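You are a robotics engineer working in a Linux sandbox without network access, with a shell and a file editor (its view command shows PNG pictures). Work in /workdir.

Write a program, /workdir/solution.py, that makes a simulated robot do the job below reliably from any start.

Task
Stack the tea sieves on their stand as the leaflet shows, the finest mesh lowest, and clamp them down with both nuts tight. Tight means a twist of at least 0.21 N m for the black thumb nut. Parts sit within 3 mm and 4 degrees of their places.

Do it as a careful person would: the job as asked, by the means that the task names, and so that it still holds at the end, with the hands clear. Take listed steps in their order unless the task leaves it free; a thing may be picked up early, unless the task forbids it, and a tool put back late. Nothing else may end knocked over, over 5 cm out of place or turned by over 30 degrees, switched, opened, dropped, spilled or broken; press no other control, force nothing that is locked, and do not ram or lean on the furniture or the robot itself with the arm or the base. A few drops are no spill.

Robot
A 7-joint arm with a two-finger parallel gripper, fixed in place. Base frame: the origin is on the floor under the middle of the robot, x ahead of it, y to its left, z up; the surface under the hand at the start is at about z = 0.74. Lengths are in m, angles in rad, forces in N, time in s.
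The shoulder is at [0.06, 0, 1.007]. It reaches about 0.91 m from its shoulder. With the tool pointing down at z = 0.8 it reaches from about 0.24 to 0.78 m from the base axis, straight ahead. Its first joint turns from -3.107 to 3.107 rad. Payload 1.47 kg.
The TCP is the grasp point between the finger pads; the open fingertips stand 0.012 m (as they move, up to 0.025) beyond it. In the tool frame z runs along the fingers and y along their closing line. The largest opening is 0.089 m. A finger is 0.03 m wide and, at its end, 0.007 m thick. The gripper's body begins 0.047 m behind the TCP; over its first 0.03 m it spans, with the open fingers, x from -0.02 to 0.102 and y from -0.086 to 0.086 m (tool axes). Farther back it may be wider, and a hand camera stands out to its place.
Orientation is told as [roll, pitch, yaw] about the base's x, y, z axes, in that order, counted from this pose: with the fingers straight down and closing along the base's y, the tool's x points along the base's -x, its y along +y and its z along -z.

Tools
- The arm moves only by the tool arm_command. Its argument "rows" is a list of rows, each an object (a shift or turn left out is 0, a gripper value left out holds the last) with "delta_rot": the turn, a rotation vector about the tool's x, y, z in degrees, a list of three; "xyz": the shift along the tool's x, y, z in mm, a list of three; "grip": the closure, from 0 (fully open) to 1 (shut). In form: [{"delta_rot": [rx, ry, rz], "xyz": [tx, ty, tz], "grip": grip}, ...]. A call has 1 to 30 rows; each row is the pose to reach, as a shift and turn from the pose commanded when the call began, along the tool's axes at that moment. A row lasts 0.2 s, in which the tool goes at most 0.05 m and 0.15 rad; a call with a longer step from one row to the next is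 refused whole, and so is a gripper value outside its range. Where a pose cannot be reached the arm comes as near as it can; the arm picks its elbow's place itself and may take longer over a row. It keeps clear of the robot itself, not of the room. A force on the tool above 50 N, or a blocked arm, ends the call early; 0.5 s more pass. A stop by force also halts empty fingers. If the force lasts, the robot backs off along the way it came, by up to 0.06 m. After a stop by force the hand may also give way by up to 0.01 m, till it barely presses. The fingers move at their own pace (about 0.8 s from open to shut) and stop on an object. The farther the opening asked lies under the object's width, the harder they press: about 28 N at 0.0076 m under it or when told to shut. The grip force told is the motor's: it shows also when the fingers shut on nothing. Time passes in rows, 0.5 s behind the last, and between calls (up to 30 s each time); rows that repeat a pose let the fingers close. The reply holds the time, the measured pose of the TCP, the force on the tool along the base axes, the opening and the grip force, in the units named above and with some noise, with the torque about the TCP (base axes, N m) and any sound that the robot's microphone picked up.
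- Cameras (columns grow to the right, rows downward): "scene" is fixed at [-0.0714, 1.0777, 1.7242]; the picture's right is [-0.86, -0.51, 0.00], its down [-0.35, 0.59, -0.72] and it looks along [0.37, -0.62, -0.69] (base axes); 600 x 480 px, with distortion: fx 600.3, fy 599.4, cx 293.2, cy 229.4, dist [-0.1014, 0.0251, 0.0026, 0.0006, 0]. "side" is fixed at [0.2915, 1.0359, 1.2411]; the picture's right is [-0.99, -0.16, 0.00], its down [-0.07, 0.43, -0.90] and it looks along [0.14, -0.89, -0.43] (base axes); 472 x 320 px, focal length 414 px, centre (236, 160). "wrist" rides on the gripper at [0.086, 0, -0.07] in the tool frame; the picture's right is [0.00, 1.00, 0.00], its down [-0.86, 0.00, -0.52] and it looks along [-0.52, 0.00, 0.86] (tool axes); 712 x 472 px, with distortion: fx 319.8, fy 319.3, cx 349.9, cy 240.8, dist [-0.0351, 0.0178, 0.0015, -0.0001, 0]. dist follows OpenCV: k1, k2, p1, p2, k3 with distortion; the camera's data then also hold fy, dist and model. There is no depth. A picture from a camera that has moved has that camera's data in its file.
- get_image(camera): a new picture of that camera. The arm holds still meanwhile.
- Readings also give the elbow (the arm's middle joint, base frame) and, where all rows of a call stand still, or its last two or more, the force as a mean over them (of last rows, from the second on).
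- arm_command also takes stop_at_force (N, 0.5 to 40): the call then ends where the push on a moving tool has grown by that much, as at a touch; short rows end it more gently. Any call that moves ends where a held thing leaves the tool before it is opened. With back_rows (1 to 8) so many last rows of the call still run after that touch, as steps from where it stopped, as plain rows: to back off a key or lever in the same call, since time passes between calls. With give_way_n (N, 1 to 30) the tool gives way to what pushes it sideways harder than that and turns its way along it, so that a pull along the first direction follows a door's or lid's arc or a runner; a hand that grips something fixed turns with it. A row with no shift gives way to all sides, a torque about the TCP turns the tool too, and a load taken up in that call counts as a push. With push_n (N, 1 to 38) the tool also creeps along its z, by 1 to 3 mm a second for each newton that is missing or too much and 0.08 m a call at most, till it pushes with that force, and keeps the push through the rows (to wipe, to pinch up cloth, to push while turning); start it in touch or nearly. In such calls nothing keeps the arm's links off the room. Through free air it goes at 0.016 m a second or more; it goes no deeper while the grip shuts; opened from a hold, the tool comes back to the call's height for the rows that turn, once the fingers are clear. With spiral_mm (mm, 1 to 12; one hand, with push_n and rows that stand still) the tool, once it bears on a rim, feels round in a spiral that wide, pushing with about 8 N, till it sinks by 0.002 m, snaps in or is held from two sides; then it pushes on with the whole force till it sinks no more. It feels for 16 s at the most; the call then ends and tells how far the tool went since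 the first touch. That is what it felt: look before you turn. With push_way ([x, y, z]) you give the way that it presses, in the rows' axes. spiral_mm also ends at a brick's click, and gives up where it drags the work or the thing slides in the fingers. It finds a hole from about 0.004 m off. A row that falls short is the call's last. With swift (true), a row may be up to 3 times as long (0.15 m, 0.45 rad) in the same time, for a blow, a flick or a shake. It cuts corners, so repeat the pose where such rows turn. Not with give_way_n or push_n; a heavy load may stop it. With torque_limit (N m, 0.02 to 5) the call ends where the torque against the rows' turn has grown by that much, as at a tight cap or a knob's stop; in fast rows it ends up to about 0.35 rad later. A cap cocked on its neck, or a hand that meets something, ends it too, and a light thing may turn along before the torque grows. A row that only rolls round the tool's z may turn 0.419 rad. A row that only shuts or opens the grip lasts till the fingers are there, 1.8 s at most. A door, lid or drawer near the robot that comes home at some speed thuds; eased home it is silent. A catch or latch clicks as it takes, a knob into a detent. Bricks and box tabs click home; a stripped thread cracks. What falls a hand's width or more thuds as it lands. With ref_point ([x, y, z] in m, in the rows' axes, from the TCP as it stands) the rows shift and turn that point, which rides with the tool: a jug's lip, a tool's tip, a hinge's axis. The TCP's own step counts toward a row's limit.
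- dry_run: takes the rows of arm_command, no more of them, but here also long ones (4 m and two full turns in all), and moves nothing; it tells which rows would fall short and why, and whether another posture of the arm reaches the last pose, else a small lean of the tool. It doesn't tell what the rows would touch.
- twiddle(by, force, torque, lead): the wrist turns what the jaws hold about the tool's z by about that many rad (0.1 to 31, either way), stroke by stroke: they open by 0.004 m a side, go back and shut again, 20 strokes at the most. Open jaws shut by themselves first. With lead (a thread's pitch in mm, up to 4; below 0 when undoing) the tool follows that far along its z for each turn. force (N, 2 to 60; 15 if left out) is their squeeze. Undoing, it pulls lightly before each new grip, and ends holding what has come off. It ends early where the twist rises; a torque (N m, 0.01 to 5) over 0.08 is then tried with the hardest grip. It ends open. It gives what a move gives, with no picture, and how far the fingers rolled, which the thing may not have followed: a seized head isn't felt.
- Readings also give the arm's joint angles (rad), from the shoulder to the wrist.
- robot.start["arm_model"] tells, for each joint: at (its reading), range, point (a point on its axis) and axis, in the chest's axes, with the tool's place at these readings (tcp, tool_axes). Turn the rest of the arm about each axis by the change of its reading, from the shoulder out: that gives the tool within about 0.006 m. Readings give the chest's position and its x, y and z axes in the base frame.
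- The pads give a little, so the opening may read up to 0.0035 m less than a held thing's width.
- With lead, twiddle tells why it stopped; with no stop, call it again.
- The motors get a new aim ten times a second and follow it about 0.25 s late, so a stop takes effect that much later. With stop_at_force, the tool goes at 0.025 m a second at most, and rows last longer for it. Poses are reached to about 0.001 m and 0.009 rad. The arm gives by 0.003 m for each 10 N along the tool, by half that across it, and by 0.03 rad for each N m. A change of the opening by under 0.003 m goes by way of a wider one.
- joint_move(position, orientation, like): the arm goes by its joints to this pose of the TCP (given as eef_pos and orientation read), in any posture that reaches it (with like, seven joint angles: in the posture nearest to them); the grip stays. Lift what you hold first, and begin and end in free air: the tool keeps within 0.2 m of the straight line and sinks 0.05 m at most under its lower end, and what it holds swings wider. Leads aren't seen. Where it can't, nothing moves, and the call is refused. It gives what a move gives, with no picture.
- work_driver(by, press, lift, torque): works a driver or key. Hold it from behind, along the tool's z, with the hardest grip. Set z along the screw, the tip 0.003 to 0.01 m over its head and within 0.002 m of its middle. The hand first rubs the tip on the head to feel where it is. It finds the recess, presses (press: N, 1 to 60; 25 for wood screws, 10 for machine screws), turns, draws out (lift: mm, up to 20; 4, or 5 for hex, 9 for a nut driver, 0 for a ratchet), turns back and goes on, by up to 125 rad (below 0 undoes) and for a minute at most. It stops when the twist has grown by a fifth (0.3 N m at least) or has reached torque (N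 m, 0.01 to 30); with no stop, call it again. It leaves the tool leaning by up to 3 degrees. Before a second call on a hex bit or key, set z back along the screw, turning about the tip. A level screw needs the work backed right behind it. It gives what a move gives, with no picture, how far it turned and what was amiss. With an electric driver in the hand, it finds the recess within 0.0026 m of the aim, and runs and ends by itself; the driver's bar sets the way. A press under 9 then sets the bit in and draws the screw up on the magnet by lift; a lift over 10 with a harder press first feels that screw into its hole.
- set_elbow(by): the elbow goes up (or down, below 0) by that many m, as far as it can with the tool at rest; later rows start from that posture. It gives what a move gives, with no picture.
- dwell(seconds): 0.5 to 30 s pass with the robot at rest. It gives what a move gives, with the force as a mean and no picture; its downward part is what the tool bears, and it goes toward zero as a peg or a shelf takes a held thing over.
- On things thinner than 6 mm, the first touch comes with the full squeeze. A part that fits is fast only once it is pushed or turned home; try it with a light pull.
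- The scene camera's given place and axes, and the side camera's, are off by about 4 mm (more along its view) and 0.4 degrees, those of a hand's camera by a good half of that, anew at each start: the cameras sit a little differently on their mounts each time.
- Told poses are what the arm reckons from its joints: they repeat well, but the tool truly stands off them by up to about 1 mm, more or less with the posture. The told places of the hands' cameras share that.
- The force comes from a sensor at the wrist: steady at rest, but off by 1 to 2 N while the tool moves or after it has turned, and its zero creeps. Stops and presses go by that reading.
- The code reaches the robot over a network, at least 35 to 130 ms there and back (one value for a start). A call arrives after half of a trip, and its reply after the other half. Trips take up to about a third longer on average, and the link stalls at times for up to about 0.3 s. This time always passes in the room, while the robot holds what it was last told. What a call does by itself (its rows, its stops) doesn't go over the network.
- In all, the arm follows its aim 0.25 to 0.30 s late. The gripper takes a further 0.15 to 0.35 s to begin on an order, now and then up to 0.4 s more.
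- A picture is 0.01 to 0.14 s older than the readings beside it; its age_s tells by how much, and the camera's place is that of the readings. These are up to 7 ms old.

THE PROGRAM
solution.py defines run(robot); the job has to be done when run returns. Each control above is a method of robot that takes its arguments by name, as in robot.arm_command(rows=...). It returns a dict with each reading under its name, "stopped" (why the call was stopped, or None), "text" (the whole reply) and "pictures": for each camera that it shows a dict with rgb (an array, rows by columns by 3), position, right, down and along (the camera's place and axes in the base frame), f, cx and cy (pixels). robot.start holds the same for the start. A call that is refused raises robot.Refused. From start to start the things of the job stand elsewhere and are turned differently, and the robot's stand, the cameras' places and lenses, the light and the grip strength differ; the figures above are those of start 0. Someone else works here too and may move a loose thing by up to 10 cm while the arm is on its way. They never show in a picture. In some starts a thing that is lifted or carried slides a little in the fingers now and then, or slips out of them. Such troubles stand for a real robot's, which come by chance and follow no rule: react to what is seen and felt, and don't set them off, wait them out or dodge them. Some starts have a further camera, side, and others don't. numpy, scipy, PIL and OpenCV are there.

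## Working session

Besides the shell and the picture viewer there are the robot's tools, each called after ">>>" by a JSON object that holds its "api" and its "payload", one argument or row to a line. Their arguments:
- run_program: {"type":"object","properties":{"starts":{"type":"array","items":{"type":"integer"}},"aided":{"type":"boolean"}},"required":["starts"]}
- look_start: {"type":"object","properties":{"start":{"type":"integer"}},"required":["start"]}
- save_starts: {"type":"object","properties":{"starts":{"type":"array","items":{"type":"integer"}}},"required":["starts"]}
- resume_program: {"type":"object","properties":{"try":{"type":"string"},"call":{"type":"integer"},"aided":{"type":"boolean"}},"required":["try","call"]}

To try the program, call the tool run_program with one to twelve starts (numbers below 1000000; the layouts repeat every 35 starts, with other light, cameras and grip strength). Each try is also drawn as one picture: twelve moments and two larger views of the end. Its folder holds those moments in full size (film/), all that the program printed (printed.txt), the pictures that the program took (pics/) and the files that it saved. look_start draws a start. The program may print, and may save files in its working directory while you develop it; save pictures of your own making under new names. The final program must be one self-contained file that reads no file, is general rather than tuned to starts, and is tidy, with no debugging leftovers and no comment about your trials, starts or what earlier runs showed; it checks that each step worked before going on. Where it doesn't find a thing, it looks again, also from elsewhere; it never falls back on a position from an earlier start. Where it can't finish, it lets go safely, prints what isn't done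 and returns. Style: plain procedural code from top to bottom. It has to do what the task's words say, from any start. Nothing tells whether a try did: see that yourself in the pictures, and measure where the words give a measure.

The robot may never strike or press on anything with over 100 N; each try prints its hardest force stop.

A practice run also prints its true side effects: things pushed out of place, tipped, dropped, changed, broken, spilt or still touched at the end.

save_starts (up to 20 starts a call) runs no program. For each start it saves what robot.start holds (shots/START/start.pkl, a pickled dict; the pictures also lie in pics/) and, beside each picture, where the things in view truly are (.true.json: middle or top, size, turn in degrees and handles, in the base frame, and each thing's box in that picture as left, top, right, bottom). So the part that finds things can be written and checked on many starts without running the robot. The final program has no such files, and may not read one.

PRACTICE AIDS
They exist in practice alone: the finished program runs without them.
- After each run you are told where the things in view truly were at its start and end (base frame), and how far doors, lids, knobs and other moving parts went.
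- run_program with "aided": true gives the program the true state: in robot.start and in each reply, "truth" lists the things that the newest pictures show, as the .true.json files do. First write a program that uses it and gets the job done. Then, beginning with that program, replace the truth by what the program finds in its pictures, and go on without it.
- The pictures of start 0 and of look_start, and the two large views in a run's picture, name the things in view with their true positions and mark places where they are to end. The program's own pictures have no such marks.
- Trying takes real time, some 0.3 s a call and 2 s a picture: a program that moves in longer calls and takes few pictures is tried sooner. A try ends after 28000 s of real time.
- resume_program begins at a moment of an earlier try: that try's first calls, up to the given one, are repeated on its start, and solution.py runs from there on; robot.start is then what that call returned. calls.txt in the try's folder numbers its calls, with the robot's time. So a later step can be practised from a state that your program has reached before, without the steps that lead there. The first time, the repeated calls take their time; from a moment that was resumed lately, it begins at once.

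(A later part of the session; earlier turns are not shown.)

>>> {"api": "run_program", "payload": {
  "starts": [1,7,8,9,12,16,18,19,22,28,30,31],
  "aided": true
}}

```text
start 1: the program ran to its end; ended at 64 s after 47 calls; force stops 0; side effects: none; picture: runs/014_start1/film.png
truly, at the start (base frame, m): sieve stand middle [0.444, 0.359, 0.836], turned -33.0 degrees; sieve pan middle [0.704, 0.263, 0.754], turned 140.0 degrees; black test sieve middle [0.213, 0.388, 0.754], turned -134.0 degrees; yellow test sieve middle [0.526, 0.178, 0.754], turned 118.0 degrees; green test sieve middle [0.218, 0.638, 0.754], turned -145.0 degrees; blue test sieve middle [0.681, 0.045, 0.754], turned -31.0 degrees; red test sieve middle [0.338, 0.552, 0.754], turned 130.0 degrees; sieve lid middle [0.068, 0.546, 0.752], turned 58.0 degrees; clamp bar middle [0.347, 0.252, 0.754], turned 154.0 degrees; black thumb nut middle [0.449, 0.112, 0.75], turned -34.0 degrees; black thumb nut middle [0.501, 0.032, 0.75], turned -151.0 degrees
truly, at the end (base frame, m): sieve stand middle [0.444, 0.359, 0.836], turned -33.0 degrees; sieve pan middle [0.704, 0.263, 0.754], turned 140.0 degrees; black test sieve middle [0.213, 0.388, 0.754], turned -134.0 degrees; yellow test sieve middle [0.526, 0.178, 0.754], turned 118.0 degrees; green test sieve middle [0.218, 0.638, 0.754], turned -145.0 degrees; blue test sieve middle [0.681, 0.045, 0.754], turned -31.0 degrees; red test sieve middle [0.338, 0.552, 0.754], turned 130.0 degrees; sieve lid middle [0.068, 0.546, 0.752], turned 58.0 degrees; clamp bar middle [0.347, 0.252, 0.754], turned 154.0 degrees; black thumb nut middle [0.449, 0.112, 0.75], turned -34.0 degrees; black thumb nut middle [0.501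, 0.032, 0.75], turned -151.0 degrees

start 7: the program ran to its end; ended at 61 s after 47 calls; force stops 0; side effects: none; picture: runs/014_start7/film.png
truly, at the start (base frame, m): sieve stand middle [0.543, 0.023, 0.836], turned 172.0 degrees; sieve pan middle [0.578, -0.275, 0.754], turned -70.0 degrees; black test sieve middle [0.38, 0.178, 0.754], turned -79.0 degrees; yellow test sieve middle [0.398, -0.22, 0.754], turned -120.0 degrees; green test sieve middle [0.611, 0.344, 0.754], turned 14.0 degrees; blue test sieve middle [0.685, -0.131, 0.754], turned 99.0 degrees; red test sieve middle [0.587, 0.185, 0.754], turned 79.0 degrees; sieve lid middle [0.377, 0.355, 0.752], turned -103.0 degrees; clamp bar middle [0.321, -0.04, 0.754], turned -82.0 degrees; black thumb nut middle [0.576, -0.416, 0.75], turned 22.0 degrees; black thumb nut middle [0.402, 0.001, 0.75], turned -7.0 degrees
truly, at the end (base frame, m): sieve stand middle [0.543, 0.023, 0.836], turned 172.0 degrees; sieve pan middle [0.578, -0.275, 0.754], turned -70.0 degrees; black test sieve middle [0.38, 0.178, 0.754], turned -79.0 degrees; yellow test sieve middle [0.398, -0.22, 0.754], turned -120.0 degrees; green test sieve middle [0.611, 0.344, 0.754], turned 14.0 degrees; blue test sieve middle [0.685, -0.131, 0.754], turned 99.0 degrees; red test sieve middle [0.587, 0.185, 0.754], turned 79.0 degrees; sieve lid middle [0.377, 0.355, 0.752], turned -103.0 degrees; clamp bar middle [0.321, -0.04, 0.754], turned -82.0 degrees; black thumb nut middle [0.576, -0.416, 0.75], turned 22.0 degrees; black thumb nut middle [0.402, 0.001, 0.75], turned -7.0 degrees; travel set leaflet middle [0.891, -0.205, 0.873], turned 90.0 degrees; red tin middle [0.53, -0.785, 0.754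], turned -92.0 degrees

start 8: the program crashed; ended at 26 s after 22 calls; force stops 0; side effects: none; picture: runs/014_start8/film.png
truly, at the start (base frame, m): sieve stand middle [0.451, 0.376, 0.836], turned -34.0 degrees; sieve pan middle [0.763, 0.236, 0.754], turned 12.0 degrees; black test sieve middle [0.325, 0.235, 0.754], turned 133.0 degrees; yellow test sieve middle [0.609, 0.084, 0.754], turned 139.0 degrees; green test sieve middle [0.183, 0.662, 0.754], turned -18.0 degrees; blue test sieve middle [0.629, 0.307, 0.754], turned 142.0 degrees; red test sieve middle [0.317, 0.533, 0.754], turned 152.0 degrees; sieve lid middle [0.114, 0.535, 0.752], turned -134.0 degrees; clamp bar middle [0.435, 0.241, 0.754], turned 135.0 degrees; black thumb nut middle [0.425, 0.108, 0.75], turned 107.0 degrees; black thumb nut middle [0.401, 0.164, 0.75], turned -114.0 degrees
truly, at the end (base frame, m): sieve stand middle [0.451, 0.376, 0.836], turned -34.0 degrees; sieve pan middle [0.763, 0.236, 0.754], turned 12.0 degrees; black test sieve middle [0.325, 0.235, 0.754], turned 133.0 degrees; yellow test sieve middle [0.609, 0.084, 0.754], turned 139.0 degrees; green test sieve middle [0.183, 0.662, 0.754], turned -18.0 degrees; blue test sieve middle [0.629, 0.307, 0.754], turned 142.0 degrees; red test sieve middle [0.317, 0.533, 0.754], turned 152.0 degrees; sieve lid middle [0.114, 0.535, 0.752], turned -134.0 degrees; clamp bar middle [0.435, 0.241, 0.754], turned 135.0 degrees; black thumb nut middle [0.425, 0.108, 0.75], turned 107.0 degrees; black thumb nut middle [0.401, 0.164, 0.75], turned -114.0 degrees; sieve leaflet middle [0.463, 0.755, 0.873], turned -48.0 degrees; travel set leaflet middle [0.846, 0.486, 0.873], turned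 135.0 degrees
Traceback (most recent call last):
  File "solution.py", line 78, in run
    jmove(robot, p + UP*0.99, R)
    ~~~~~^^^^^^^^^^^^^^^^^^^^^^^
  File "solution.py", line 46, in jmove
    return note(robot.joint_move(position=[float(x) for x in p], orientation=ori_of(R).tolist(), like=[float(x) for x in q]))
                ~~~~~~~~~~~~~~~~^^^^^^^^^^^^^^^^^^^^^^^^^^^^^^^^^^^^^^^^^^^^^^^^^^^^^^^^^^^^^^^^^^^^^^^^^^^^^^^^^^^^^^^^^^^^
Refused: it found no way there; nothing moved

start 9: the program crashed; ended at 26 s after 22 calls; force stops 0; side effects: none; picture: runs/014_start9/film.png
truly, at the start (base frame, m): sieve stand middle [0.527, 0.414, 0.836], turned -45.0 degrees; sieve pan middle [0.854, 0.219, 0.754], turned 94.0 degrees; black test sieve middle [0.265, 0.455, 0.754], turned -100.0 degrees; yellow test sieve middle [0.554, 0.201, 0.754], turned -19.0 degrees; green test sieve middle [0.249, 0.683, 0.754], turned -132.0 degrees; blue test sieve middle [0.707, 0.276, 0.754], turned -132.0 degrees; red test sieve middle [0.397, 0.558, 0.754], turned 150.0 degrees; sieve lid middle [0.158, 0.557, 0.752], turned 43.0 degrees; clamp bar middle [0.435, 0.318, 0.754], turned -29.0 degrees; black thumb nut middle [0.673, 0.139, 0.75], turned 139.0 degrees; black thumb nut middle [0.767, 0.106, 0.75], turned -60.0 degrees
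truly, at the end (base frame, m): sieve stand middle [0.527, 0.414, 0.836], turned -45.0 degrees; sieve pan middle [0.854, 0.219, 0.754], turned 94.0 degrees; black test sieve middle [0.265, 0.455, 0.754], turned -100.0 degrees; yellow test sieve middle [0.554, 0.201, 0.754], turned -19.0 degrees; green test sieve middle [0.249, 0.683, 0.754], turned -132.0 degrees; blue test sieve middle [0.707, 0.276, 0.754], turned -132.0 degrees; red test sieve middle [0.397, 0.558, 0.754], turned 150.0 degrees; sieve lid middle [0.158, 0.557, 0.752], turned 43.0 degrees; clamp bar middle [0.435, 0.318, 0.754], turned -29.0 degrees; black thumb nut middle [0.673, 0.139, 0.75], turned 139.0 degrees; black thumb nut middle [0.767, 0.106, 0.75], turned -60.0 degrees; sieve leaflet middle [0.522, 0.778, 0.873], turned -36.0 degrees
Traceback (most recent call last):
  File "solution.py", line 78, in run
    jmove(robot, p + UP*0.99, R)
    ~~~~~^^^^^^^^^^^^^^^^^^^^^^^
  File "solution.py", line 46, in jmove
    return note(robot.joint_move(position=[float(x) for x in p], orientation=ori_of(R).tolist(), like=[float(x) for x in q]))
                ~~~~~~~~~~~~~~~~^^^^^^^^^^^^^^^^^^^^^^^^^^^^^^^^^^^^^^^^^^^^^^^^^^^^^^^^^^^^^^^^^^^^^^^^^^^^^^^^^^^^^^^^^^^^
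Refused: it found no way there; nothing moved

start 12: the program ran to its end; ended at 68 s after 45 calls; force stops 0; side effects: none; picture: runs/014_start12/film.png
truly, at the start (base frame, m): sieve stand middle [0.666, 0.029, 0.836], turned -176.0 degrees; sieve pan middle [0.76, -0.126, 0.754], turned -124.0 degrees; black test sieve middle [0.454, 0.189, 0.754], turned -58.0 degrees; yellow test sieve middle [0.442, -0.174, 0.754], turned -106.0 degrees; green test sieve middle [0.666, 0.381, 0.754], turned -168.0 degrees; blue test sieve middle [0.592, -0.134, 0.754], turned -2.0 degrees; red test sieve middle [0.616, 0.185, 0.754], turned 43.0 degrees; sieve lid middle [0.482, 0.349, 0.752], turned -83.0 degrees; clamp bar middle [0.444, 0.002, 0.754], turned -103.0 degrees; black thumb nut middle [0.584, -0.242, 0.75], turned -176.0 degrees; black thumb nut middle [0.717, -0.236, 0.75], turned -81.0 degrees
truly, at the end (base frame, m): sieve stand middle [0.666, 0.029, 0.836], turned -176.0 degrees; sieve pan middle [0.76, -0.126, 0.754], turned -124.0 degrees; black test sieve middle [0.454, 0.189, 0.754], turned -58.0 degrees; yellow test sieve middle [0.442, -0.174, 0.754], turned -106.0 degrees; green test sieve middle [0.666, 0.381, 0.754], turned -168.0 degrees; blue test sieve middle [0.592, -0.134, 0.754], turned -2.0 degrees; red test sieve middle [0.616, 0.185, 0.754], turned 43.0 degrees; sieve lid middle [0.482, 0.349, 0.752], turned -83.0 degrees; clamp bar middle [0.444, 0.002, 0.754], turned -103.0 degrees; black thumb nut middle [0.584, -0.242, 0.75], turned -176.0 degrees; black thumb nut middle [0.717, -0.236, 0.75], turned -81.0 degrees

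start 16: the program ran to its end; ended at 63 s after 45 calls; force stops 0; side effects: none; picture: runs/014_start16/film.png
truly, at the start (base frame, m): sieve stand middle [0.438, 0.123, 0.836], turned 22.0 degrees; sieve pan middle [0.544, -0.266, 0.754], turned 117.0 degrees; black test sieve middle [0.327, 0.294, 0.754], turned 98.0 degrees; yellow test sieve middle [0.343, -0.054, 0.754], turned -11.0 degrees; green test sieve middle [0.516, 0.505, 0.754], turned 59.0 degrees; blue test sieve middle [0.55, -0.098, 0.754], turned -130.0 degrees; red test sieve middle [0.475, 0.304, 0.754], turned 87.0 degrees; sieve lid middle [0.372, 0.451, 0.752], turned -1.0 degrees; clamp bar middle [0.589, 0.12, 0.754], turned 95.0 degrees; black thumb nut middle [0.326, -0.162, 0.75], turned 103.0 degrees; black thumb nut middle [0.4, -0.158, 0.75], turned 0.0 degrees; sieve leaflet middle [0.726, 0.371, 0.873], turned -90.0 degrees
truly, at the end (base frame, m): sieve stand middle [0.438, 0.123, 0.836], turned 22.0 degrees; sieve pan middle [0.544, -0.266, 0.754], turned 117.0 degrees; black test sieve middle [0.327, 0.294, 0.754], turned 98.0 degrees; yellow test sieve middle [0.343, -0.054, 0.754], turned -11.0 degrees; green test sieve middle [0.516, 0.505, 0.754], turned 59.0 degrees; blue test sieve middle [0.55, -0.098, 0.754], turned -130.0 degrees; red test sieve middle [0.475, 0.304, 0.754], turned 87.0 degrees; sieve lid middle [0.372, 0.451, 0.752], turned -1.0 degrees; clamp bar middle [0.589, 0.12, 0.754], turned 95.0 degrees; black thumb nut middle [0.326, -0.162, 0.75], turned 103.0 degrees; black thumb nut middle [0.4, -0.158, 0.75], turned 0.0 degrees

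start 18: the program ran to its end; ended at 65 s after 45 calls; force stops 0; side effects: none; picture: runs/014_start18/film.png
truly, at the start (base frame, m): sieve stand middle [0.3, -0.312, 0.836], turned -40.0 degrees; sieve pan middle [0.031, -0.625, 0.754], turned 25.0 degrees; black test sieve middle [0.33, -0.118, 0.754], turned -145.0 degrees; yellow test sieve middle [-0.051, -0.456, 0.754], turned 114.0 degrees; green test sieve middle [0.624, -0.078, 0.754], turned -39.0 degrees; blue test sieve middle [0.359, -0.53, 0.754], turned 107.0 degrees; red test sieve middle [0.429, -0.224, 0.754], turned 48.0 degrees; sieve lid middle [0.468, 0.004, 0.752], turned 117.0 degrees; clamp bar middle [0.181, -0.456, 0.754], turned 134.0 degrees; black thumb nut middle [0.038, -0.389, 0.75], turned 114.0 degrees; black thumb nut middle [0.223, -0.572, 0.75], turned 67.0 degrees; travel set leaflet middle [0.45, -0.74, 0.873], turned 45.0 degrees
truly, at the end (base frame, m): sieve stand middle [0.3, -0.312, 0.836], turned -40.0 degrees; sieve pan middle [0.031, -0.625, 0.754], turned 25.0 degrees; black test sieve middle [0.33, -0.118, 0.754], turned -145.0 degrees; yellow test sieve middle [-0.051, -0.456, 0.754], turned 114.0 degrees; green test sieve middle [0.624, -0.078, 0.754], turned -39.0 degrees; blue test sieve middle [0.359, -0.53, 0.754], turned 107.0 degrees; red test sieve middle [0.429, -0.224, 0.754], turned 48.0 degrees; sieve lid middle [0.468, 0.004, 0.752], turned 117.0 degrees; clamp bar middle [0.181, -0.456, 0.754], turned 134.0 degrees; black thumb nut middle [0.038, -0.389, 0.75], turned 114.0 degrees; black thumb nut middle [0.223, -0.572, 0.75], turned 67.0 degrees

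start 19: the program crashed; ended at 41 s after 30 calls; force stops 0; side effects: none; picture: runs/014_start19/film.png
truly, at the start (base frame, m): sieve stand middle [0.458, 0.413, 0.836], turned 47.0 degrees; sieve pan middle [0.729, 0.153, 0.754], turned 151.0 degrees; black test sieve middle [0.276, 0.442, 0.754], turned 57.0 degrees; yellow test sieve middle [0.517, 0.247, 0.754], turned -126.0 degrees; green test sieve middle [0.273, 0.705, 0.754], turned 54.0 degrees; blue test sieve middle [0.675, 0.388, 0.754], turned -103.0 degrees; red test sieve middle [0.376, 0.55, 0.754], turned -134.0 degrees; sieve lid middle [0.105, 0.589, 0.752], turned 45.0 degrees; clamp bar middle [0.187, 0.642, 0.754], turned 130.0 degrees; black thumb nut middle [0.333, 0.242, 0.75], turned 142.0 degrees; black thumb nut middle [0.606, 0.061, 0.75], turned 143.0 degrees
truly, at the end (base frame, m): sieve stand middle [0.458, 0.413, 0.836], turned 47.0 degrees; sieve pan middle [0.729, 0.153, 0.754], turned 151.0 degrees; black test sieve middle [0.276, 0.442, 0.754], turned 57.0 degrees; yellow test sieve middle [0.517, 0.247, 0.754], turned -126.0 degrees; green test sieve middle [0.273, 0.705, 0.754], turned 54.0 degrees; blue test sieve middle [0.675, 0.388, 0.754], turned -103.0 degrees; red test sieve middle [0.376, 0.55, 0.754], turned -134.0 degrees; sieve lid middle [0.105, 0.589, 0.752], turned 45.0 degrees; clamp bar middle [0.187, 0.642, 0.754], turned 130.0 degrees; black thumb nut middle [0.333, 0.242, 0.75], turned 142.0 degrees; black thumb nut middle [0.606, 0.061, 0.75], turned 143.0 degrees
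Traceback (most recent call last):
  File "solution.py", line 78, in run
    jmove(robot, p + UP*0.99, R)
    ~~~~~^^^^^^^^^^^^^^^^^^^^^^^
  File "solution.py", line 46, in jmove
    return note(robot.joint_move(position=[float(x) for x in p], orientation=ori_of(R).tolist(), like=[float(x) for x in q]))
                ~~~~~~~~~~~~~~~~^^^^^^^^^^^^^^^^^^^^^^^^^^^^^^^^^^^^^^^^^^^^^^^^^^^^^^^^^^^^^^^^^^^^^^^^^^^^^^^^^^^^^^^^^^^^
Refused: it found no way there; nothing moved

start 22: the program crashed; ended at 41 s after 30 calls; force stops 0; side effects: none; picture: runs/014_start22/film.png
truly, at the start (base frame, m): sieve stand middle [0.385, 0.485, 0.836], turned -45.0 degrees; sieve pan middle [0.681, 0.274, 0.754], turned 129.0 degrees; black test sieve middle [0.166, 0.508, 0.754], turned 120.0 degrees; yellow test sieve middle [0.532, 0.319, 0.754], turned 35.0 degrees; green test sieve middle [0.198, 0.783, 0.754], turned -44.0 degrees; blue test sieve middle [0.575, 0.539, 0.754], turned -13.0 degrees; red test sieve middle [0.284, 0.682, 0.754], turned 135.0 degrees; sieve lid middle [0.092, 0.662, 0.752], turned -83.0 degrees; clamp bar middle [0.444, 0.198, 0.754], turned 115.0 degrees; black thumb nut middle [0.648, 0.084, 0.75], turned 56.0 degrees; black thumb nut middle [0.579, 0.091, 0.75], turned -125.0 degrees
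truly, at the end (base frame, m): sieve stand middle [0.385, 0.485, 0.836], turned -45.0 degrees; sieve pan middle [0.681, 0.274, 0.754], turned 129.0 degrees; black test sieve middle [0.166, 0.508, 0.754], turned 120.0 degrees; yellow test sieve middle [0.532, 0.319, 0.754], turned 35.0 degrees; green test sieve middle [0.198, 0.783, 0.754], turned -44.0 degrees; blue test sieve middle [0.575, 0.539, 0.754], turned -13.0 degrees; red test sieve middle [0.284, 0.682, 0.754], turned 135.0 degrees; sieve lid middle [0.092, 0.662, 0.752], turned -83.0 degrees; clamp bar middle [0.444, 0.198, 0.754], turned 115.0 degrees; black thumb nut middle [0.648, 0.084, 0.75], turned 56.0 degrees; black thumb nut middle [0.579, 0.091, 0.75], turned -125.0 degrees
Traceback (most recent call last):
  File "solution.py", line 78, in run
    jmove(robot, p + UP*0.99, R)
    ~~~~~^^^^^^^^^^^^^^^^^^^^^^^
  File "solution.py", line 46, in jmove
    return note(robot.joint_move(position=[float(x) for x in p], orientation=ori_of(R).tolist(), like=[float(x) for x in q]))
                ~~~~~~~~~~~~~~~~^^^^^^^^^^^^^^^^^^^^^^^^^^^^^^^^^^^^^^^^^^^^^^^^^^^^^^^^^^^^^^^^^^^^^^^^^^^^^^^^^^^^^^^^^^^^
Refused: it found no way there; nothing moved

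start 28: the program crashed; ended at 30 s after 22 calls; force stops 0; side effects: none; picture: runs/014_start28/film.png
truly, at the start (base frame, m): sieve stand middle [0.565, -0.08, 0.836], turned -90.0 degrees; sieve pan middle [0.717, -0.42, 0.754], turned -106.0 degrees; black test sieve middle [0.48, 0.107, 0.754], turned -52.0 degrees; yellow test sieve middle [0.427, -0.502, 0.754], turned -160.0 degrees; green test sieve middle [0.585, 0.337, 0.754], turned 9.0 degrees; blue test sieve middle [0.688, -0.268, 0.754], turned 80.0 degrees; red test sieve middle [0.631, 0.135, 0.754], turned 84.0 degrees; sieve lid middle [0.403, 0.308, 0.752], turned -166.0 degrees; clamp bar middle [0.447, -0.103, 0.754], turned -81.0 degrees; black thumb nut middle [0.508, -0.307, 0.75], turned 161.0 degrees; black thumb nut middle [0.582, -0.261, 0.75], turned -71.0 degrees
truly, at the end (base frame, m): sieve stand middle [0.565, -0.08, 0.836], turned -90.0 degrees; sieve pan middle [0.717, -0.42, 0.754], turned -106.0 degrees; black test sieve middle [0.48, 0.107, 0.754], turned -52.0 degrees; yellow test sieve middle [0.427, -0.502, 0.754], turned -160.0 degrees; green test sieve middle [0.585, 0.337, 0.754], turned 9.0 degrees; blue test sieve middle [0.688, -0.268, 0.754], turned 80.0 degrees; red test sieve middle [0.631, 0.135, 0.754], turned 84.0 degrees; sieve lid middle [0.403, 0.308, 0.752], turned -166.0 degrees; clamp bar middle [0.447, -0.103, 0.754], turned -81.0 degrees; black thumb nut middle [0.508, -0.307, 0.75], turned 161.0 degrees; black thumb nut middle [0.582, -0.261, 0.75], turned -71.0 degrees; sieve leaflet middle [0.844, 0.173, 0.873], turned -90.0 degrees
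Traceback (most recent call last):
  File "solution.py", line 78, in run
    jmove(robot, p + UP*0.99, R)
    ~~~~~^^^^^^^^^^^^^^^^^^^^^^^
  File "solution.py", line 46, in jmove
    return note(robot.joint_move(position=[float(x) for x in p], orientation=ori_of(R).tolist(), like=[float(x) for x in q]))
                ~~~~~~~~~~~~~~~~^^^^^^^^^^^^^^^^^^^^^^^^^^^^^^^^^^^^^^^^^^^^^^^^^^^^^^^^^^^^^^^^^^^^^^^^^^^^^^^^^^^^^^^^^^^^
Refused: it found no way there; nothing moved

start 30: the program ran to its end; ended at 64 s after 45 calls; force stops 0; side effects: none; picture: runs/014_start30/film.png
truly, at the start (base frame, m): sieve stand middle [0.45, -0.309, 0.836], turned -34.0 degrees; sieve pan middle [0.094, -0.536, 0.754], turned 145.0 degrees; black test sieve middle [0.476, -0.062, 0.754], turned -102.0 degrees; yellow test sieve middle [0.416, -0.519, 0.754], turned -131.0 degrees; green test sieve middle [0.741, -0.052, 0.754], turned 132.0 degrees; blue test sieve middle [0.241, -0.604, 0.754], turned 4.0 degrees; red test sieve middle [0.616, -0.208, 0.754], turned 115.0 degrees; sieve lid middle [0.633, 0.054, 0.752], turned -100.0 degrees; clamp bar middle [0.3, -0.258, 0.754], turned -129.0 degrees; black thumb nut middle [0.285, -0.379, 0.75], turned 26.0 degrees; black thumb nut middle [0.156, -0.347, 0.75], turned 18.0 degrees
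truly, at the end (base frame, m): sieve stand middle [0.45, -0.309, 0.836], turned -34.0 degrees; sieve pan middle [0.094, -0.536, 0.754], turned 145.0 degrees; black test sieve middle [0.476, -0.062, 0.754], turned -102.0 degrees; yellow test sieve middle [0.416, -0.519, 0.754], turned -131.0 degrees; green test sieve middle [0.741, -0.052, 0.754], turned 132.0 degrees; blue test sieve middle [0.241, -0.604, 0.754], turned 4.0 degrees; red test sieve middle [0.616, -0.208, 0.754], turned 115.0 degrees; sieve lid middle [0.633, 0.054, 0.752], turned -100.0 degrees; clamp bar middle [0.3, -0.258, 0.754], turned -129.0 degrees; black thumb nut middle [0.285, -0.379, 0.75], turned 26.0 degrees; black thumb nut middle [0.156, -0.347, 0.75], turned 18.0 degrees

start 31: the program ran to its end; ended at 60 s after 45 calls; force stops 0; side effects: none; picture: runs/014_start31/film.png
truly, at the start (base frame, m): sieve stand middle [0.45, 0.307, 0.836], turned -45.0 degrees; sieve pan middle [0.759, 0.132, 0.754], turned -177.0 degrees; black test sieve middle [0.245, 0.266, 0.754], turned -113.0 degrees; yellow test sieve middle [0.514, -0.027, 0.754], turned 33.0 degrees; green test sieve middle [0.174, 0.549, 0.754], turned 156.0 degrees; blue test sieve middle [0.674, 0.293, 0.754], turned 123.0 degrees; red test sieve middle [0.308, 0.462, 0.754], turned 141.0 degrees; sieve lid middle [0.102, 0.419, 0.752], turned 136.0 degrees; clamp bar middle [0.396, 0.129, 0.754], turned 92.0 degrees; black thumb nut middle [0.537, 0.097, 0.75], turned 141.0 degrees; black thumb nut middle [0.668, 0.011, 0.75], turned -152.0 degrees; sieve leaflet middle [0.416, 0.63, 0.873], turned -38.0 degrees
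truly, at the end (base frame, m): sieve stand middle [0.45, 0.307, 0.836], turned -45.0 degrees; sieve pan middle [0.759, 0.132, 0.754], turned -177.0 degrees; black test sieve middle [0.245, 0.266, 0.754], turned -113.0 degrees; yellow test sieve middle [0.514, -0.027, 0.754], turned 33.0 degrees; green test sieve middle [0.174, 0.549, 0.754], turned 156.0 degrees; blue test sieve middle [0.674, 0.293, 0.754], turned 123.0 degrees; red test sieve middle [0.308, 0.462, 0.754], turned 141.0 degrees; sieve lid middle [0.102, 0.419, 0.752], turned 136.0 degrees; clamp bar middle [0.396, 0.129, 0.754], turned 92.0 degrees; black thumb nut middle [0.537, 0.097, 0.75], turned 141.0 degrees; black thumb nut middle [0.668, 0.011, 0.75], turned -152.0 degrees
```

```bash
cd /workdir; for r in runs/0{14..25}*; do echo $r $(stat -c %y $r/solution.py | cut -c12-19) $(stat -c %y $r/printed.txt | cut -c12-19) $(ls $r/*.pkl | wc -l) pics $(tail -1 $r/calls.txt); done
```

```text
runs/014_start1 23:07:29 23:07:29 16 pics 47 63.9 s arm_command
runs/014_start12 23:08:18 23:08:19 16 pics 45 67.9 s arm_command
runs/014_start16 23:08:18 23:08:18 16 pics 45 63.1 s arm_command
runs/014_start18 23:06:44 23:06:45 16 pics 45 65.1 s arm_command
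runs/014_start19 23:07:33 23:08:40 11 pics 29 40.5 s arm_command
runs/014_start22 23:06:52 23:07:54 11 pics 29 40.9 s arm_command
runs/014_start28 23:07:32 23:08:24 9 pics 21 29.4 s arm_command
runs/014_start30 23:08:12 23:08:12 16 pics 45 63.7 s get_image
runs/014_start31 23:08:15 23:08:15 16 pics 45 59.8 s arm_command
runs/014_start7 23:06:49 23:06:50 16 pics 47 61.4 s arm_command
runs/014_start8 23:07:29 23:08:17 9 pics 21 25.6 s arm_command
runs/014_start9 23:06:49 23:07:33 9 pics 21 25.9 s arm_command
runs/015* 0 pics
runs/016* 0 pics
runs/017* 0 pics
runs/018* 0 pics
runs/019* 0 pics
runs/020* 0 pics
runs/021* 0 pics
runs/022* 0 pics
runs/023* 0 pics
runs/024* 0 pics
runs/025* 0 picsstat: cannot statx 'runs/015*/solution.py': No such file or directory
stat: cannot statx 'runs/015*/printed.txt': No such file or directory
ls: cannot access 'runs/015*/*.pkl': No such file or directory
tail: cannot open 'runs/015*/calls.txt' for reading: No such file or directory
stat: cannot statx 'runs/016*/solution.py': No such file or directory
stat: cannot statx 'runs/016*/printed.txt': No such file or directory
ls: cannot access 'runs/016*/*.pkl': No such file or directory
tail: cannot open 'runs/016*/calls.txt' for reading: No such file or directory
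stat: cannot statx 'runs/017*/solution.py': No such file or directory
stat: cannot statx 'runs/017*/printed.txt': No such file or directory
ls: cannot access 'runs/017*/*.pkl': No such file or directory
tail: cannot open 'runs/017*/calls.txt' for reading: No such file or directory
stat: cannot statx 'runs/018*/solution.py': No such file or directory
stat: cannot statx 'runs/018*/printed.txt': No such file or directory
ls: cannot access 'runs/018*/*.pkl': No such file or directory
tail: cannot open 'runs/018*/calls.txt' for reading: No such file or directory
stat: cannot statx 'runs/019*/solution.py': No such file or directory
stat: cannot statx 'runs/019*/printed.txt': No such file or directory
ls: cannot access 'runs/019*/*.pkl': No such file or directory
tail: cannot open 'runs/019*/calls.txt' for reading: No such file or directory
stat: cannot statx 'runs/020*/solution.py': No such file or directory
stat: cannot statx 'runs/020*/printed.txt': No such file or directory
ls: cannot access 'runs/020*/*.pkl': No such file or directory
tail: cannot open 'runs/020*/calls.txt' for reading: No such file or directory
stat: cannot statx 'runs/021*/solution.py': No such file or directory
stat: cannot statx 'runs/021*/printed.txt': No such file or directory
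ls: cannot access 'runs/021*/*.pkl': No such file or directory
tail: cannot open 'runs/021*/calls.txt' for reading: No such file or directory
stat: cannot statx 'runs/022*/solution.py': No such file or directory
stat: cannot statx 'runs/022*/printed.txt': No such file or directory
ls: cannot access 'runs/022*/*.pkl': No such file or directory
tail: cannot open 'runs/022*/calls.txt' for reading: No such file or directory
stat: cannot statx 'runs/023*/solution.py': No such file or directory
stat: cannot statx 'runs/023*/printed.txt': No such file or directory
ls: cannot access 'runs/023*/*.pkl': No such file or directory
tail: cannot open 'runs/023*/calls.txt' for reading: No such file or directory
stat: cannot statx 'runs/024*/solution.py': No such file or directory
stat: cannot statx 'runs/024*/printed.txt': No such file or directory
ls: cannot access 'runs/024*/*.pkl': No such file or directory
tail: cannot open 'runs/024*/calls.txt' for reading: No such file or directory
stat: cannot statx 'runs/025*/solution.py': No such file or directory
stat: cannot statx 'runs/025*/printed.txt': No such file or directory
ls: cannot access 'runs/025*/*.pkl': No such file or directory
tail: cannot open 'runs/025*/calls.txt' for reading: No such file or directory
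```

```bash
cd /workdir; ls; ls dev; cat dev/lib1.py; cat dev/c1.py; cat dev/vis0.py
```

```text
dev
pics
runs
shots
solution.py
start0
view
c1.py
e0.npy
e1.py
e2.py
e3.py
e4.py
e5.py
e6.py
e7.py
e8.py
e9.py
fitstand.py
lib0.py
lib1.py
mont.py
pk.py
pp.sh
truth.py
vis0.py
import numpy as np, cv2, pickle, math
from scipy.spatial.transform import Rotation as Rot
R0 = np.diag([-1.0, 1.0, -1.0]); SH = np.array([0.06, 0, 1.007]); UP = np.array([0,0,1.0])
S = {}
def wrap(a): return (a + np.pi) % (2*np.pi) - np.pi
def rot_of(o): return Rot.from_euler('xyz', o).as_matrix() @ R0
def ori_of(R): return Rot.from_matrix(R @ R0.T).as_euler('xyz')
def down(yaw, pitch=0.0): return Rot.from_euler('z', yaw).as_matrix() @ Rot.from_euler('y', pitch).as_matrix() @ R0
def note(r, sync=False):
    S['r'] = r
    S['p'] = np.array(r['eef_pos']); S['R'] = rot_of(r['orientation'])
    if sync or r['stopped']: S['cp'], S['cR'] = S['p'], S['R']
    return r
def err(): return np.round((S['p']-S['cp'])*1000,1), np.round(Rot.from_matrix(S['R']@S['cR'].T).as_rotvec()*1000,0)
def move(robot, p, R=None, grip=None, step=0.045, hold=0, **kw):
    R = S['cR'] if R is None else R; p = np.array(p, float)
    while True:
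        d = S['cR'].T @ (p - S['cp']); rv = Rot.from_matrix(S['cR'].T @ R).as_rotvec()
        n = max(1, math.ceil(np.linalg.norm(d)/step - 1e-6), math.ceil(np.linalg.norm(rv)/0.14)); m = min(n, 30-hold)
        rows = [dict(xyz=(d*1000*(i+1)/n).tolist(), delta_rot=np.degrees(rv*(i+1)/n).tolist()) for i in range(m)]
        if grip is not None:
            for r in rows: r['grip'] = grip
        rows += [rows[-1]]*hold
        S['cp'] = S['cp'] + S['cR'] @ d*m/n; S['cR'] = S['cR'] @ Rot.from_rotvec(rv*m/n).as_matrix()
        r = note(robot.arm_command(rows=rows, **kw))
        if m == n or r['stopped']: return r
def shot(robot, name, cam='wrist'):
    r = robot.get_image(camera=cam); pickle.dump(r, open(name + '.pkl', 'wb')); return r
def thing(r, name, k=0):
    t = [t for t in r['truth'] if t['name'] == name]
    return [(a['centre'], a['yaw'], a['tilt'], a['foot_top_z']) for a in t]
def posture(p, R):
    z = R[:, 2]; f = np.array(p) - 0.247*z - SH
    az = math.atan2(f[1], f[0]); u = np.array([math.cos(az), math.sin(az), 0])
    lean = math.atan2(z @ u, -z[2])
    r = f @ u - 0.076*math.cos(lean); h = f[2] - 0.076*math.sin(lean)
    a, b = 0.2977, 0.3512; d = min(math.hypot(r, h), a+b-1e-4)
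    up = math.atan2(r, h) - math.acos((a*a+d*d-b*b)/(2*a*d))
    inner = math.acos((a*a+b*b-d*d)/(2*a*b))
    j2 = up - 0.1773; j4 = np.pi - inner + 0.1773 + 0.2225
    j6 = np.pi - (j2 + j4) + lean
    yaw = math.atan2(-R[0, 1], R[1, 1])
    return [az, j2, 0, j4, 0, j6, wrap(az - yaw - np.pi)]
def jmove(robot, p, R):
    q = posture(p, R); S['cp'], S['cR'] = np.array(p, float), R
    return note(robot.joint_move(position=[float(x) for x in p], orientation=ori_of(R).tolist(), like=[float(x) for x in q]))
KNOWN = ('clock','eef_pos','orientation','ft_force','moment','gripper_width','grip_force','joint angles','elbow','chest position','chest axes',"joints allow a turn about the tool's z of")
def brief(tag, r):
    print(tag, r['clock'], r['eef_pos'], r['orientation'], 'F', r['ft_force'], 'M', r['moment'], 'w', r['gripper_width'], r['grip_force'], [l[:300] for l in r['text'].split('\n') if l.split(':')[0] not in KNOWN], [k for k in r if k not in KNOWN+('stopped','text','truth','pictures')])
def grip(robot, g, n=1): return note(robot.arm_command(rows=[dict(grip=g)]*n))
def touch(robot, depth, f=3, step=0.001): return move(robot, S['cp']-UP*depth, step=step, stop_at_force=f)
CAM = np.array([0.086, 0, -0.07])
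def run(robot):
    note(robot.start, True)
    T = robot.start['truth']
    st = [t for t in T if t['name']=='sieve stand'][0]; c = np.array(st['centre']); c[2] = 0
    az0 = math.atan2(c[1], c[0]-0.06)
    move(robot, [S['cp'][0], S['cp'][1], 1.1], grip=1)
    for k in range(5):
        az = az0 + (k-2)*0.5
        R = down(az - np.pi/2, np.radians(22))
        jmove(robot, np.array([0.06+0.55*np.cos(az), 0.55*np.sin(az), 1.19]) - R@CAM, R)
        shot(robot, f's{k}')
    for k, spin in enumerate([2.2, 0.75, -0.75, -2.2]):
        R = down(az0 + np.pi + spin)
        jmove(robot, c + UP*0.99 - R[:,0]*0.03, R)
        if k == 0: grip(robot, 0)
        shot(robot, f'c{k}')
    grip(robot, 0.6)
    names = ['sieve pan','black test sieve','green test sieve','blue test sieve','sieve lid','clamp bar','black thumb nut']
    for k, n in enumerate(names):
        ts = [t for t in T if t['name']==n]
        if not ts: continue
        p = np.array(ts[0]['centre']); p[2] = 0; u = p - SH*[1,1,0]; r = np.linalg.norm(u); u /= r
        az = math.atan2(u[1], u[0]); R = down(az - np.pi/2)
        if k < 4: p = p - u*0.05; r -= 0.05
        if r > 0.69: p = p - u*(r-0.69)
        jmove(robot, p + UP*0.99, R)
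        if np.linalg.norm(p-c) > 0.2: move(robot, p + UP*0.85, hold=1); shot(robot, f'h{k}'); move(robot, p + UP*0.99)
        else: shot(robot, f'h{k}')
import numpy as np, cv2, pickle
from scipy.spatial.transform import Rotation as Rot
def load(f): 
    r=pickle.load(open(f,'rb')); return list(r['pictures'].values())[0]
def pose(pic, e=np.zeros(6)):
    R=np.column_stack([pic['right'],pic['down'],pic['along']]); u,_,v=np.linalg.svd(R); R=u@v
    return np.array(pic['position'])+R@e[:3], R@Rot.from_rotvec(e[3:]).as_matrix()
def project(pic,P,e=np.zeros(6)):
    t,R=pose(pic,e); q=(np.asarray(P)-t)@R
    x=q[...,0]/q[...,2]; y=q[...,1]/q[...,2]; k1,k2,p1,p2,k3=pic.get('dist',[0]*5)
    r2=x*x+y*y; s=1+r2*(k1+r2*(k2+r2*k3))
    return np.stack([pic['f']*(x*s+2*p1*x*y+p2*(r2+2*x*x))+pic['cx'], pic.get('fy',pic['f'])*(y*s+p1*(r2+2*y*y)+2*p2*x*y)+pic['cy']],-1)
def plane(pic,c,z,half,res,e=np.zeros(6),yaw=0):
    g=np.arange(-half,half,res); A,B=np.meshgrid(g,-g); cs,sn=np.cos(yaw),np.sin(yaw)
    P=np.stack([c[0]+A*cs-B*sn,c[1]+A*sn+B*cs,A*0+z],-1); uv=project(pic,P,e).astype(np.float32)
    return cv2.remap(pic['rgb'],uv[...,0],uv[...,1],cv2.INTER_CUBIC)
def zoom(pic,box,s):
    im=pic['rgb'][box[1]:box[3],box[0]:box[2],::-1]
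    im=cv2.resize(im,None,fx=s,fy=s,interpolation=cv2.INTER_CUBIC)
    return im
from scipy.ndimage import map_coordinates, gaussian_filter1d
from scipy.optimize import least_squares
def hits(pic, img, P, T, N, reach, kind, e):
    uv=project(pic,P,e); t=project(pic,P+1e-4*T,e)-uv; t/=np.linalg.norm(t,axis=1)[:,None]
    n=t[:,::-1]*[1,-1]; n*=np.sign(((project(pic,P+1e-4*N,e)-uv)*n).sum(1))[:,None]
    s=np.arange(-reach-3,reach+3.01,0.25); prof=0
    for a in (-1,0,1):
        q=uv[:,None]+s[None,:,None]*n[:,None]+a*t[:,None]
        prof=prof+map_coordinates(img,[q[...,1],q[...,0]],order=1,mode='nearest')/3
    if kind=='ridge': g=-gaussian_filter1d(prof,5,axis=1,order=2)*16*2
    else: g=kind*gaussian_filter1d(prof,3,axis=1,order=1)*4
    g=g[:,11:-11]; s=s[11:-11]
    k=g[:,1:-1].argmax(1)+1; i=np.arange(len(k)); a,b,c=g[i,k-1],g[i,k],g[i,k+1]
    off=s[k]+0.25*np.clip(0.5*(a-c)/np.minimum(a-2*b+c,-1e-9),-1,1)
    h,w=img.shape
    ok=(b>a)&(b>c)&(uv[:,0]>5)&(uv[:,0]<w-5)&(uv[:,1]>5)&(uv[:,1]<h-5)
    return uv+off[:,None]*n, n, b*ok
def circle(c,r,n=72):
    a=np.arange(n)*2*np.pi/n; N=np.stack([np.cos(a),np.sin(a),0*a],1); T=np.stack([-np.sin(a),np.cos(a),0*a],1)
    return np.asarray(c)+r*N,T,N
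def seg(a,b,nrm,n=20):
    a=np.array(a);b=np.array(b); s=np.linspace(0.05,0.95,n)[:,None]
    return a+s*(b-a), np.tile((b-a)/np.linalg.norm(b-a),(n,1)), np.tile(nrm,(n,1))
```

```bash
cd /workdir; cat dev/fitstand.py; cat dev/truth.py; cat dev/pk.py; cat dev/pp.sh; ls runs; ls runs/014_start1
```

```text
import sys; sys.path.insert(0,'dev')
from vis0 import *
pics=[load(f'runs/005_start0/s{k}{j}.pkl') for k in range(4) for j in range(2)]+[load(f'runs/004_start0/a{k}.pkl') for k in range(3)]
names='x y yaw zr ri ro rod rr L W ex ey ez ax ay az zt zp'.split()
x=np.array([.487,.111,np.radians(-91),.762,.05,.055,.066,.003,.085,.062,0,0,0,0,0,0,.933,.754])
def model(x,pic):
    c=np.array([x[0],x[1],0]); u=np.array([np.cos(x[2]),np.sin(x[2]),0]); v=np.array([-u[1],u[0],0]); Z=np.array([0,0,1.])
    out=[('r',1,*circle(c+Z*x[3],x[4])),('r',-1,*circle(c+Z*x[3],x[5]))]
    for a,b,l,w in [(u,v,x[8],x[9]),(-u,v,x[8],x[9]),(v,u,x[9],x[8]),(-v,u,x[9],x[8])]:
        m=c+a*l+Z*x[17]
        if (pic['position']-(np.array([.487,.111,0])+a*(0.085 if l>0.07 else .062)))@a<-0.01: out.append(('b',-1,*seg(m-b*w,m+b*w,a)))
    return out
for pic in pics:
    f=pic['rgb'].astype(np.float32); pic['r']=f[...,0]; pic['b']=(f[...,2]-f[...,1])*2
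free=[0,1,2,3,4,5,8,9,10,11,12,13,14,15,17]
for reach in (5,3,2,2):
    obs=[]
    for pic in pics:
        obs.append([hits(pic,pic[ch],P,T,N,reach,sg,x[10:16]) for ch,sg,P,T,N in model(x,pic)])
    def res(y,per=False):
        z=x.copy(); z[free]=y; out=[]
        for pic,o in zip(pics,obs):
            out.append(np.concatenate([(((project(pic,m[2],z[10:16])-q)*n).sum(1))[g>6] for m,(q,n,g) in zip(model(z,pic),o)]))
        return out if per else np.concatenate(out)
    r=least_squares(res,x[free],loss='cauchy',f_scale=0.4,x_scale=1e-3); x[free]=r.x
    print([ (len(a),round(float(np.median(abs(a))),2)) for a in res(r.x,True)])
print({n:round(v,5) for n,v in zip(names,x.tolist())})
np.save('dev/e0.npy',x[10:16])
tiles=[]
for pic in pics:
    row=[]
    for s in (1,-1):
        c=x[:2]+s*.066*np.array([np.cos(x[2]),np.sin(x[2])])
        im=plane(pic,c,.933,.012,.00015,x[10:16],x[2])[:,:,::-1].copy(); cv2.drawMarker(im,(80,80),(0,0,255),0,10); cv2.circle(im,(80,80),int(.004/.00015),(0,0,255)); row.append(im)
    tiles.append(np.vstack(row))
cv2.imwrite('view/a.png',np.hstack(tiles))
import json, numpy as np, os
def truth(i):
    out=[]
    for c in ['scene','side','wrist']:
        f=f'/workdir/shots/{i}/pics/000_{c}.true.json'
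        if not os.path.exists(f): continue
        for t in json.load(open(f))['things']:
            if not any(t['name']==o['name'] and t['centre']==o['centre'] for o in out): out.append(t)
    return out
import sys,pickle,cv2,numpy as np
# usage: out cols scale files...
ims=[]
for f in sys.argv[4:]:
    crop=None
    if ':' in f: f,c=f.split(':'); crop=list(map(int,c.split(',')))
    r=pickle.load(open(f,'rb')); im=list(r['pictures'].values())[0]['rgb'][:,:,::-1]
    if crop: im=im[crop[1]:crop[3],crop[0]:crop[2]]
    im=im[::-1,::-1]
    s=float(sys.argv[3]); im=cv2.resize(im,None,fx=s,fy=s,interpolation=cv2.INTER_CUBIC)
    cv2.putText(im,f.split('/')[-1][:-4],(4,16),0,0.6,(0,0,255),1); ims.append(im)
cols=int(sys.argv[2])
h=max(i.shape[0] for i in ims); w=max(i.shape[1] for i in ims)
ims=[cv2.copyMakeBorder(i,0,h-i.shape[0],0,w-i.shape[1],0) for i in ims]
while len(ims)%cols: ims.append(np.zeros_like(ims[0]))
cv2.imwrite(sys.argv[1],np.vstack([np.hstack(ims[i:i+cols]) for i in range(0,len(ims),cols)]))
#!/bin/bash
cat $1/printed.txt | sed "s/array//g; s/the force on the tool changed by as much as was asked; the commanded pose now lies on the row.s line, as far along as the tool got/F/; s/\['mean force'\]//; s/ \[\]//g" | cut -c1-${2:-300}
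003_start0
004_start0
005_start0
006_start0
007_start0
008_start0
009_start0
010_start0
011_start0
012_start0
013_start0
014_start1
014_start12
014_start16
014_start18
014_start19
014_start22
014_start28
014_start30
014_start31
014_start7
014_start8
014_start9
c0.pkl
c1.pkl
c2.pkl
c3.pkl
calls.txt
film
film.png
h0.pkl
h1.pkl
h2.pkl
h3.pkl
h4.pkl
h5.pkl
h6.pkl
pics
printed.txt
s0.pkl
s1.pkl
s2.pkl
s3.pkl
s4.pkl
solution.py
```

```bash
cd /workdir; python dev/pk.py view/a.png 3 0.8 runs/014_start1/s{0,1,2,3,4}.pkl runs/014_start22/s{0,1,2,3,4}.pkl runs/014_start9/s{1,2}.pkl
```

```text
(no output)
```

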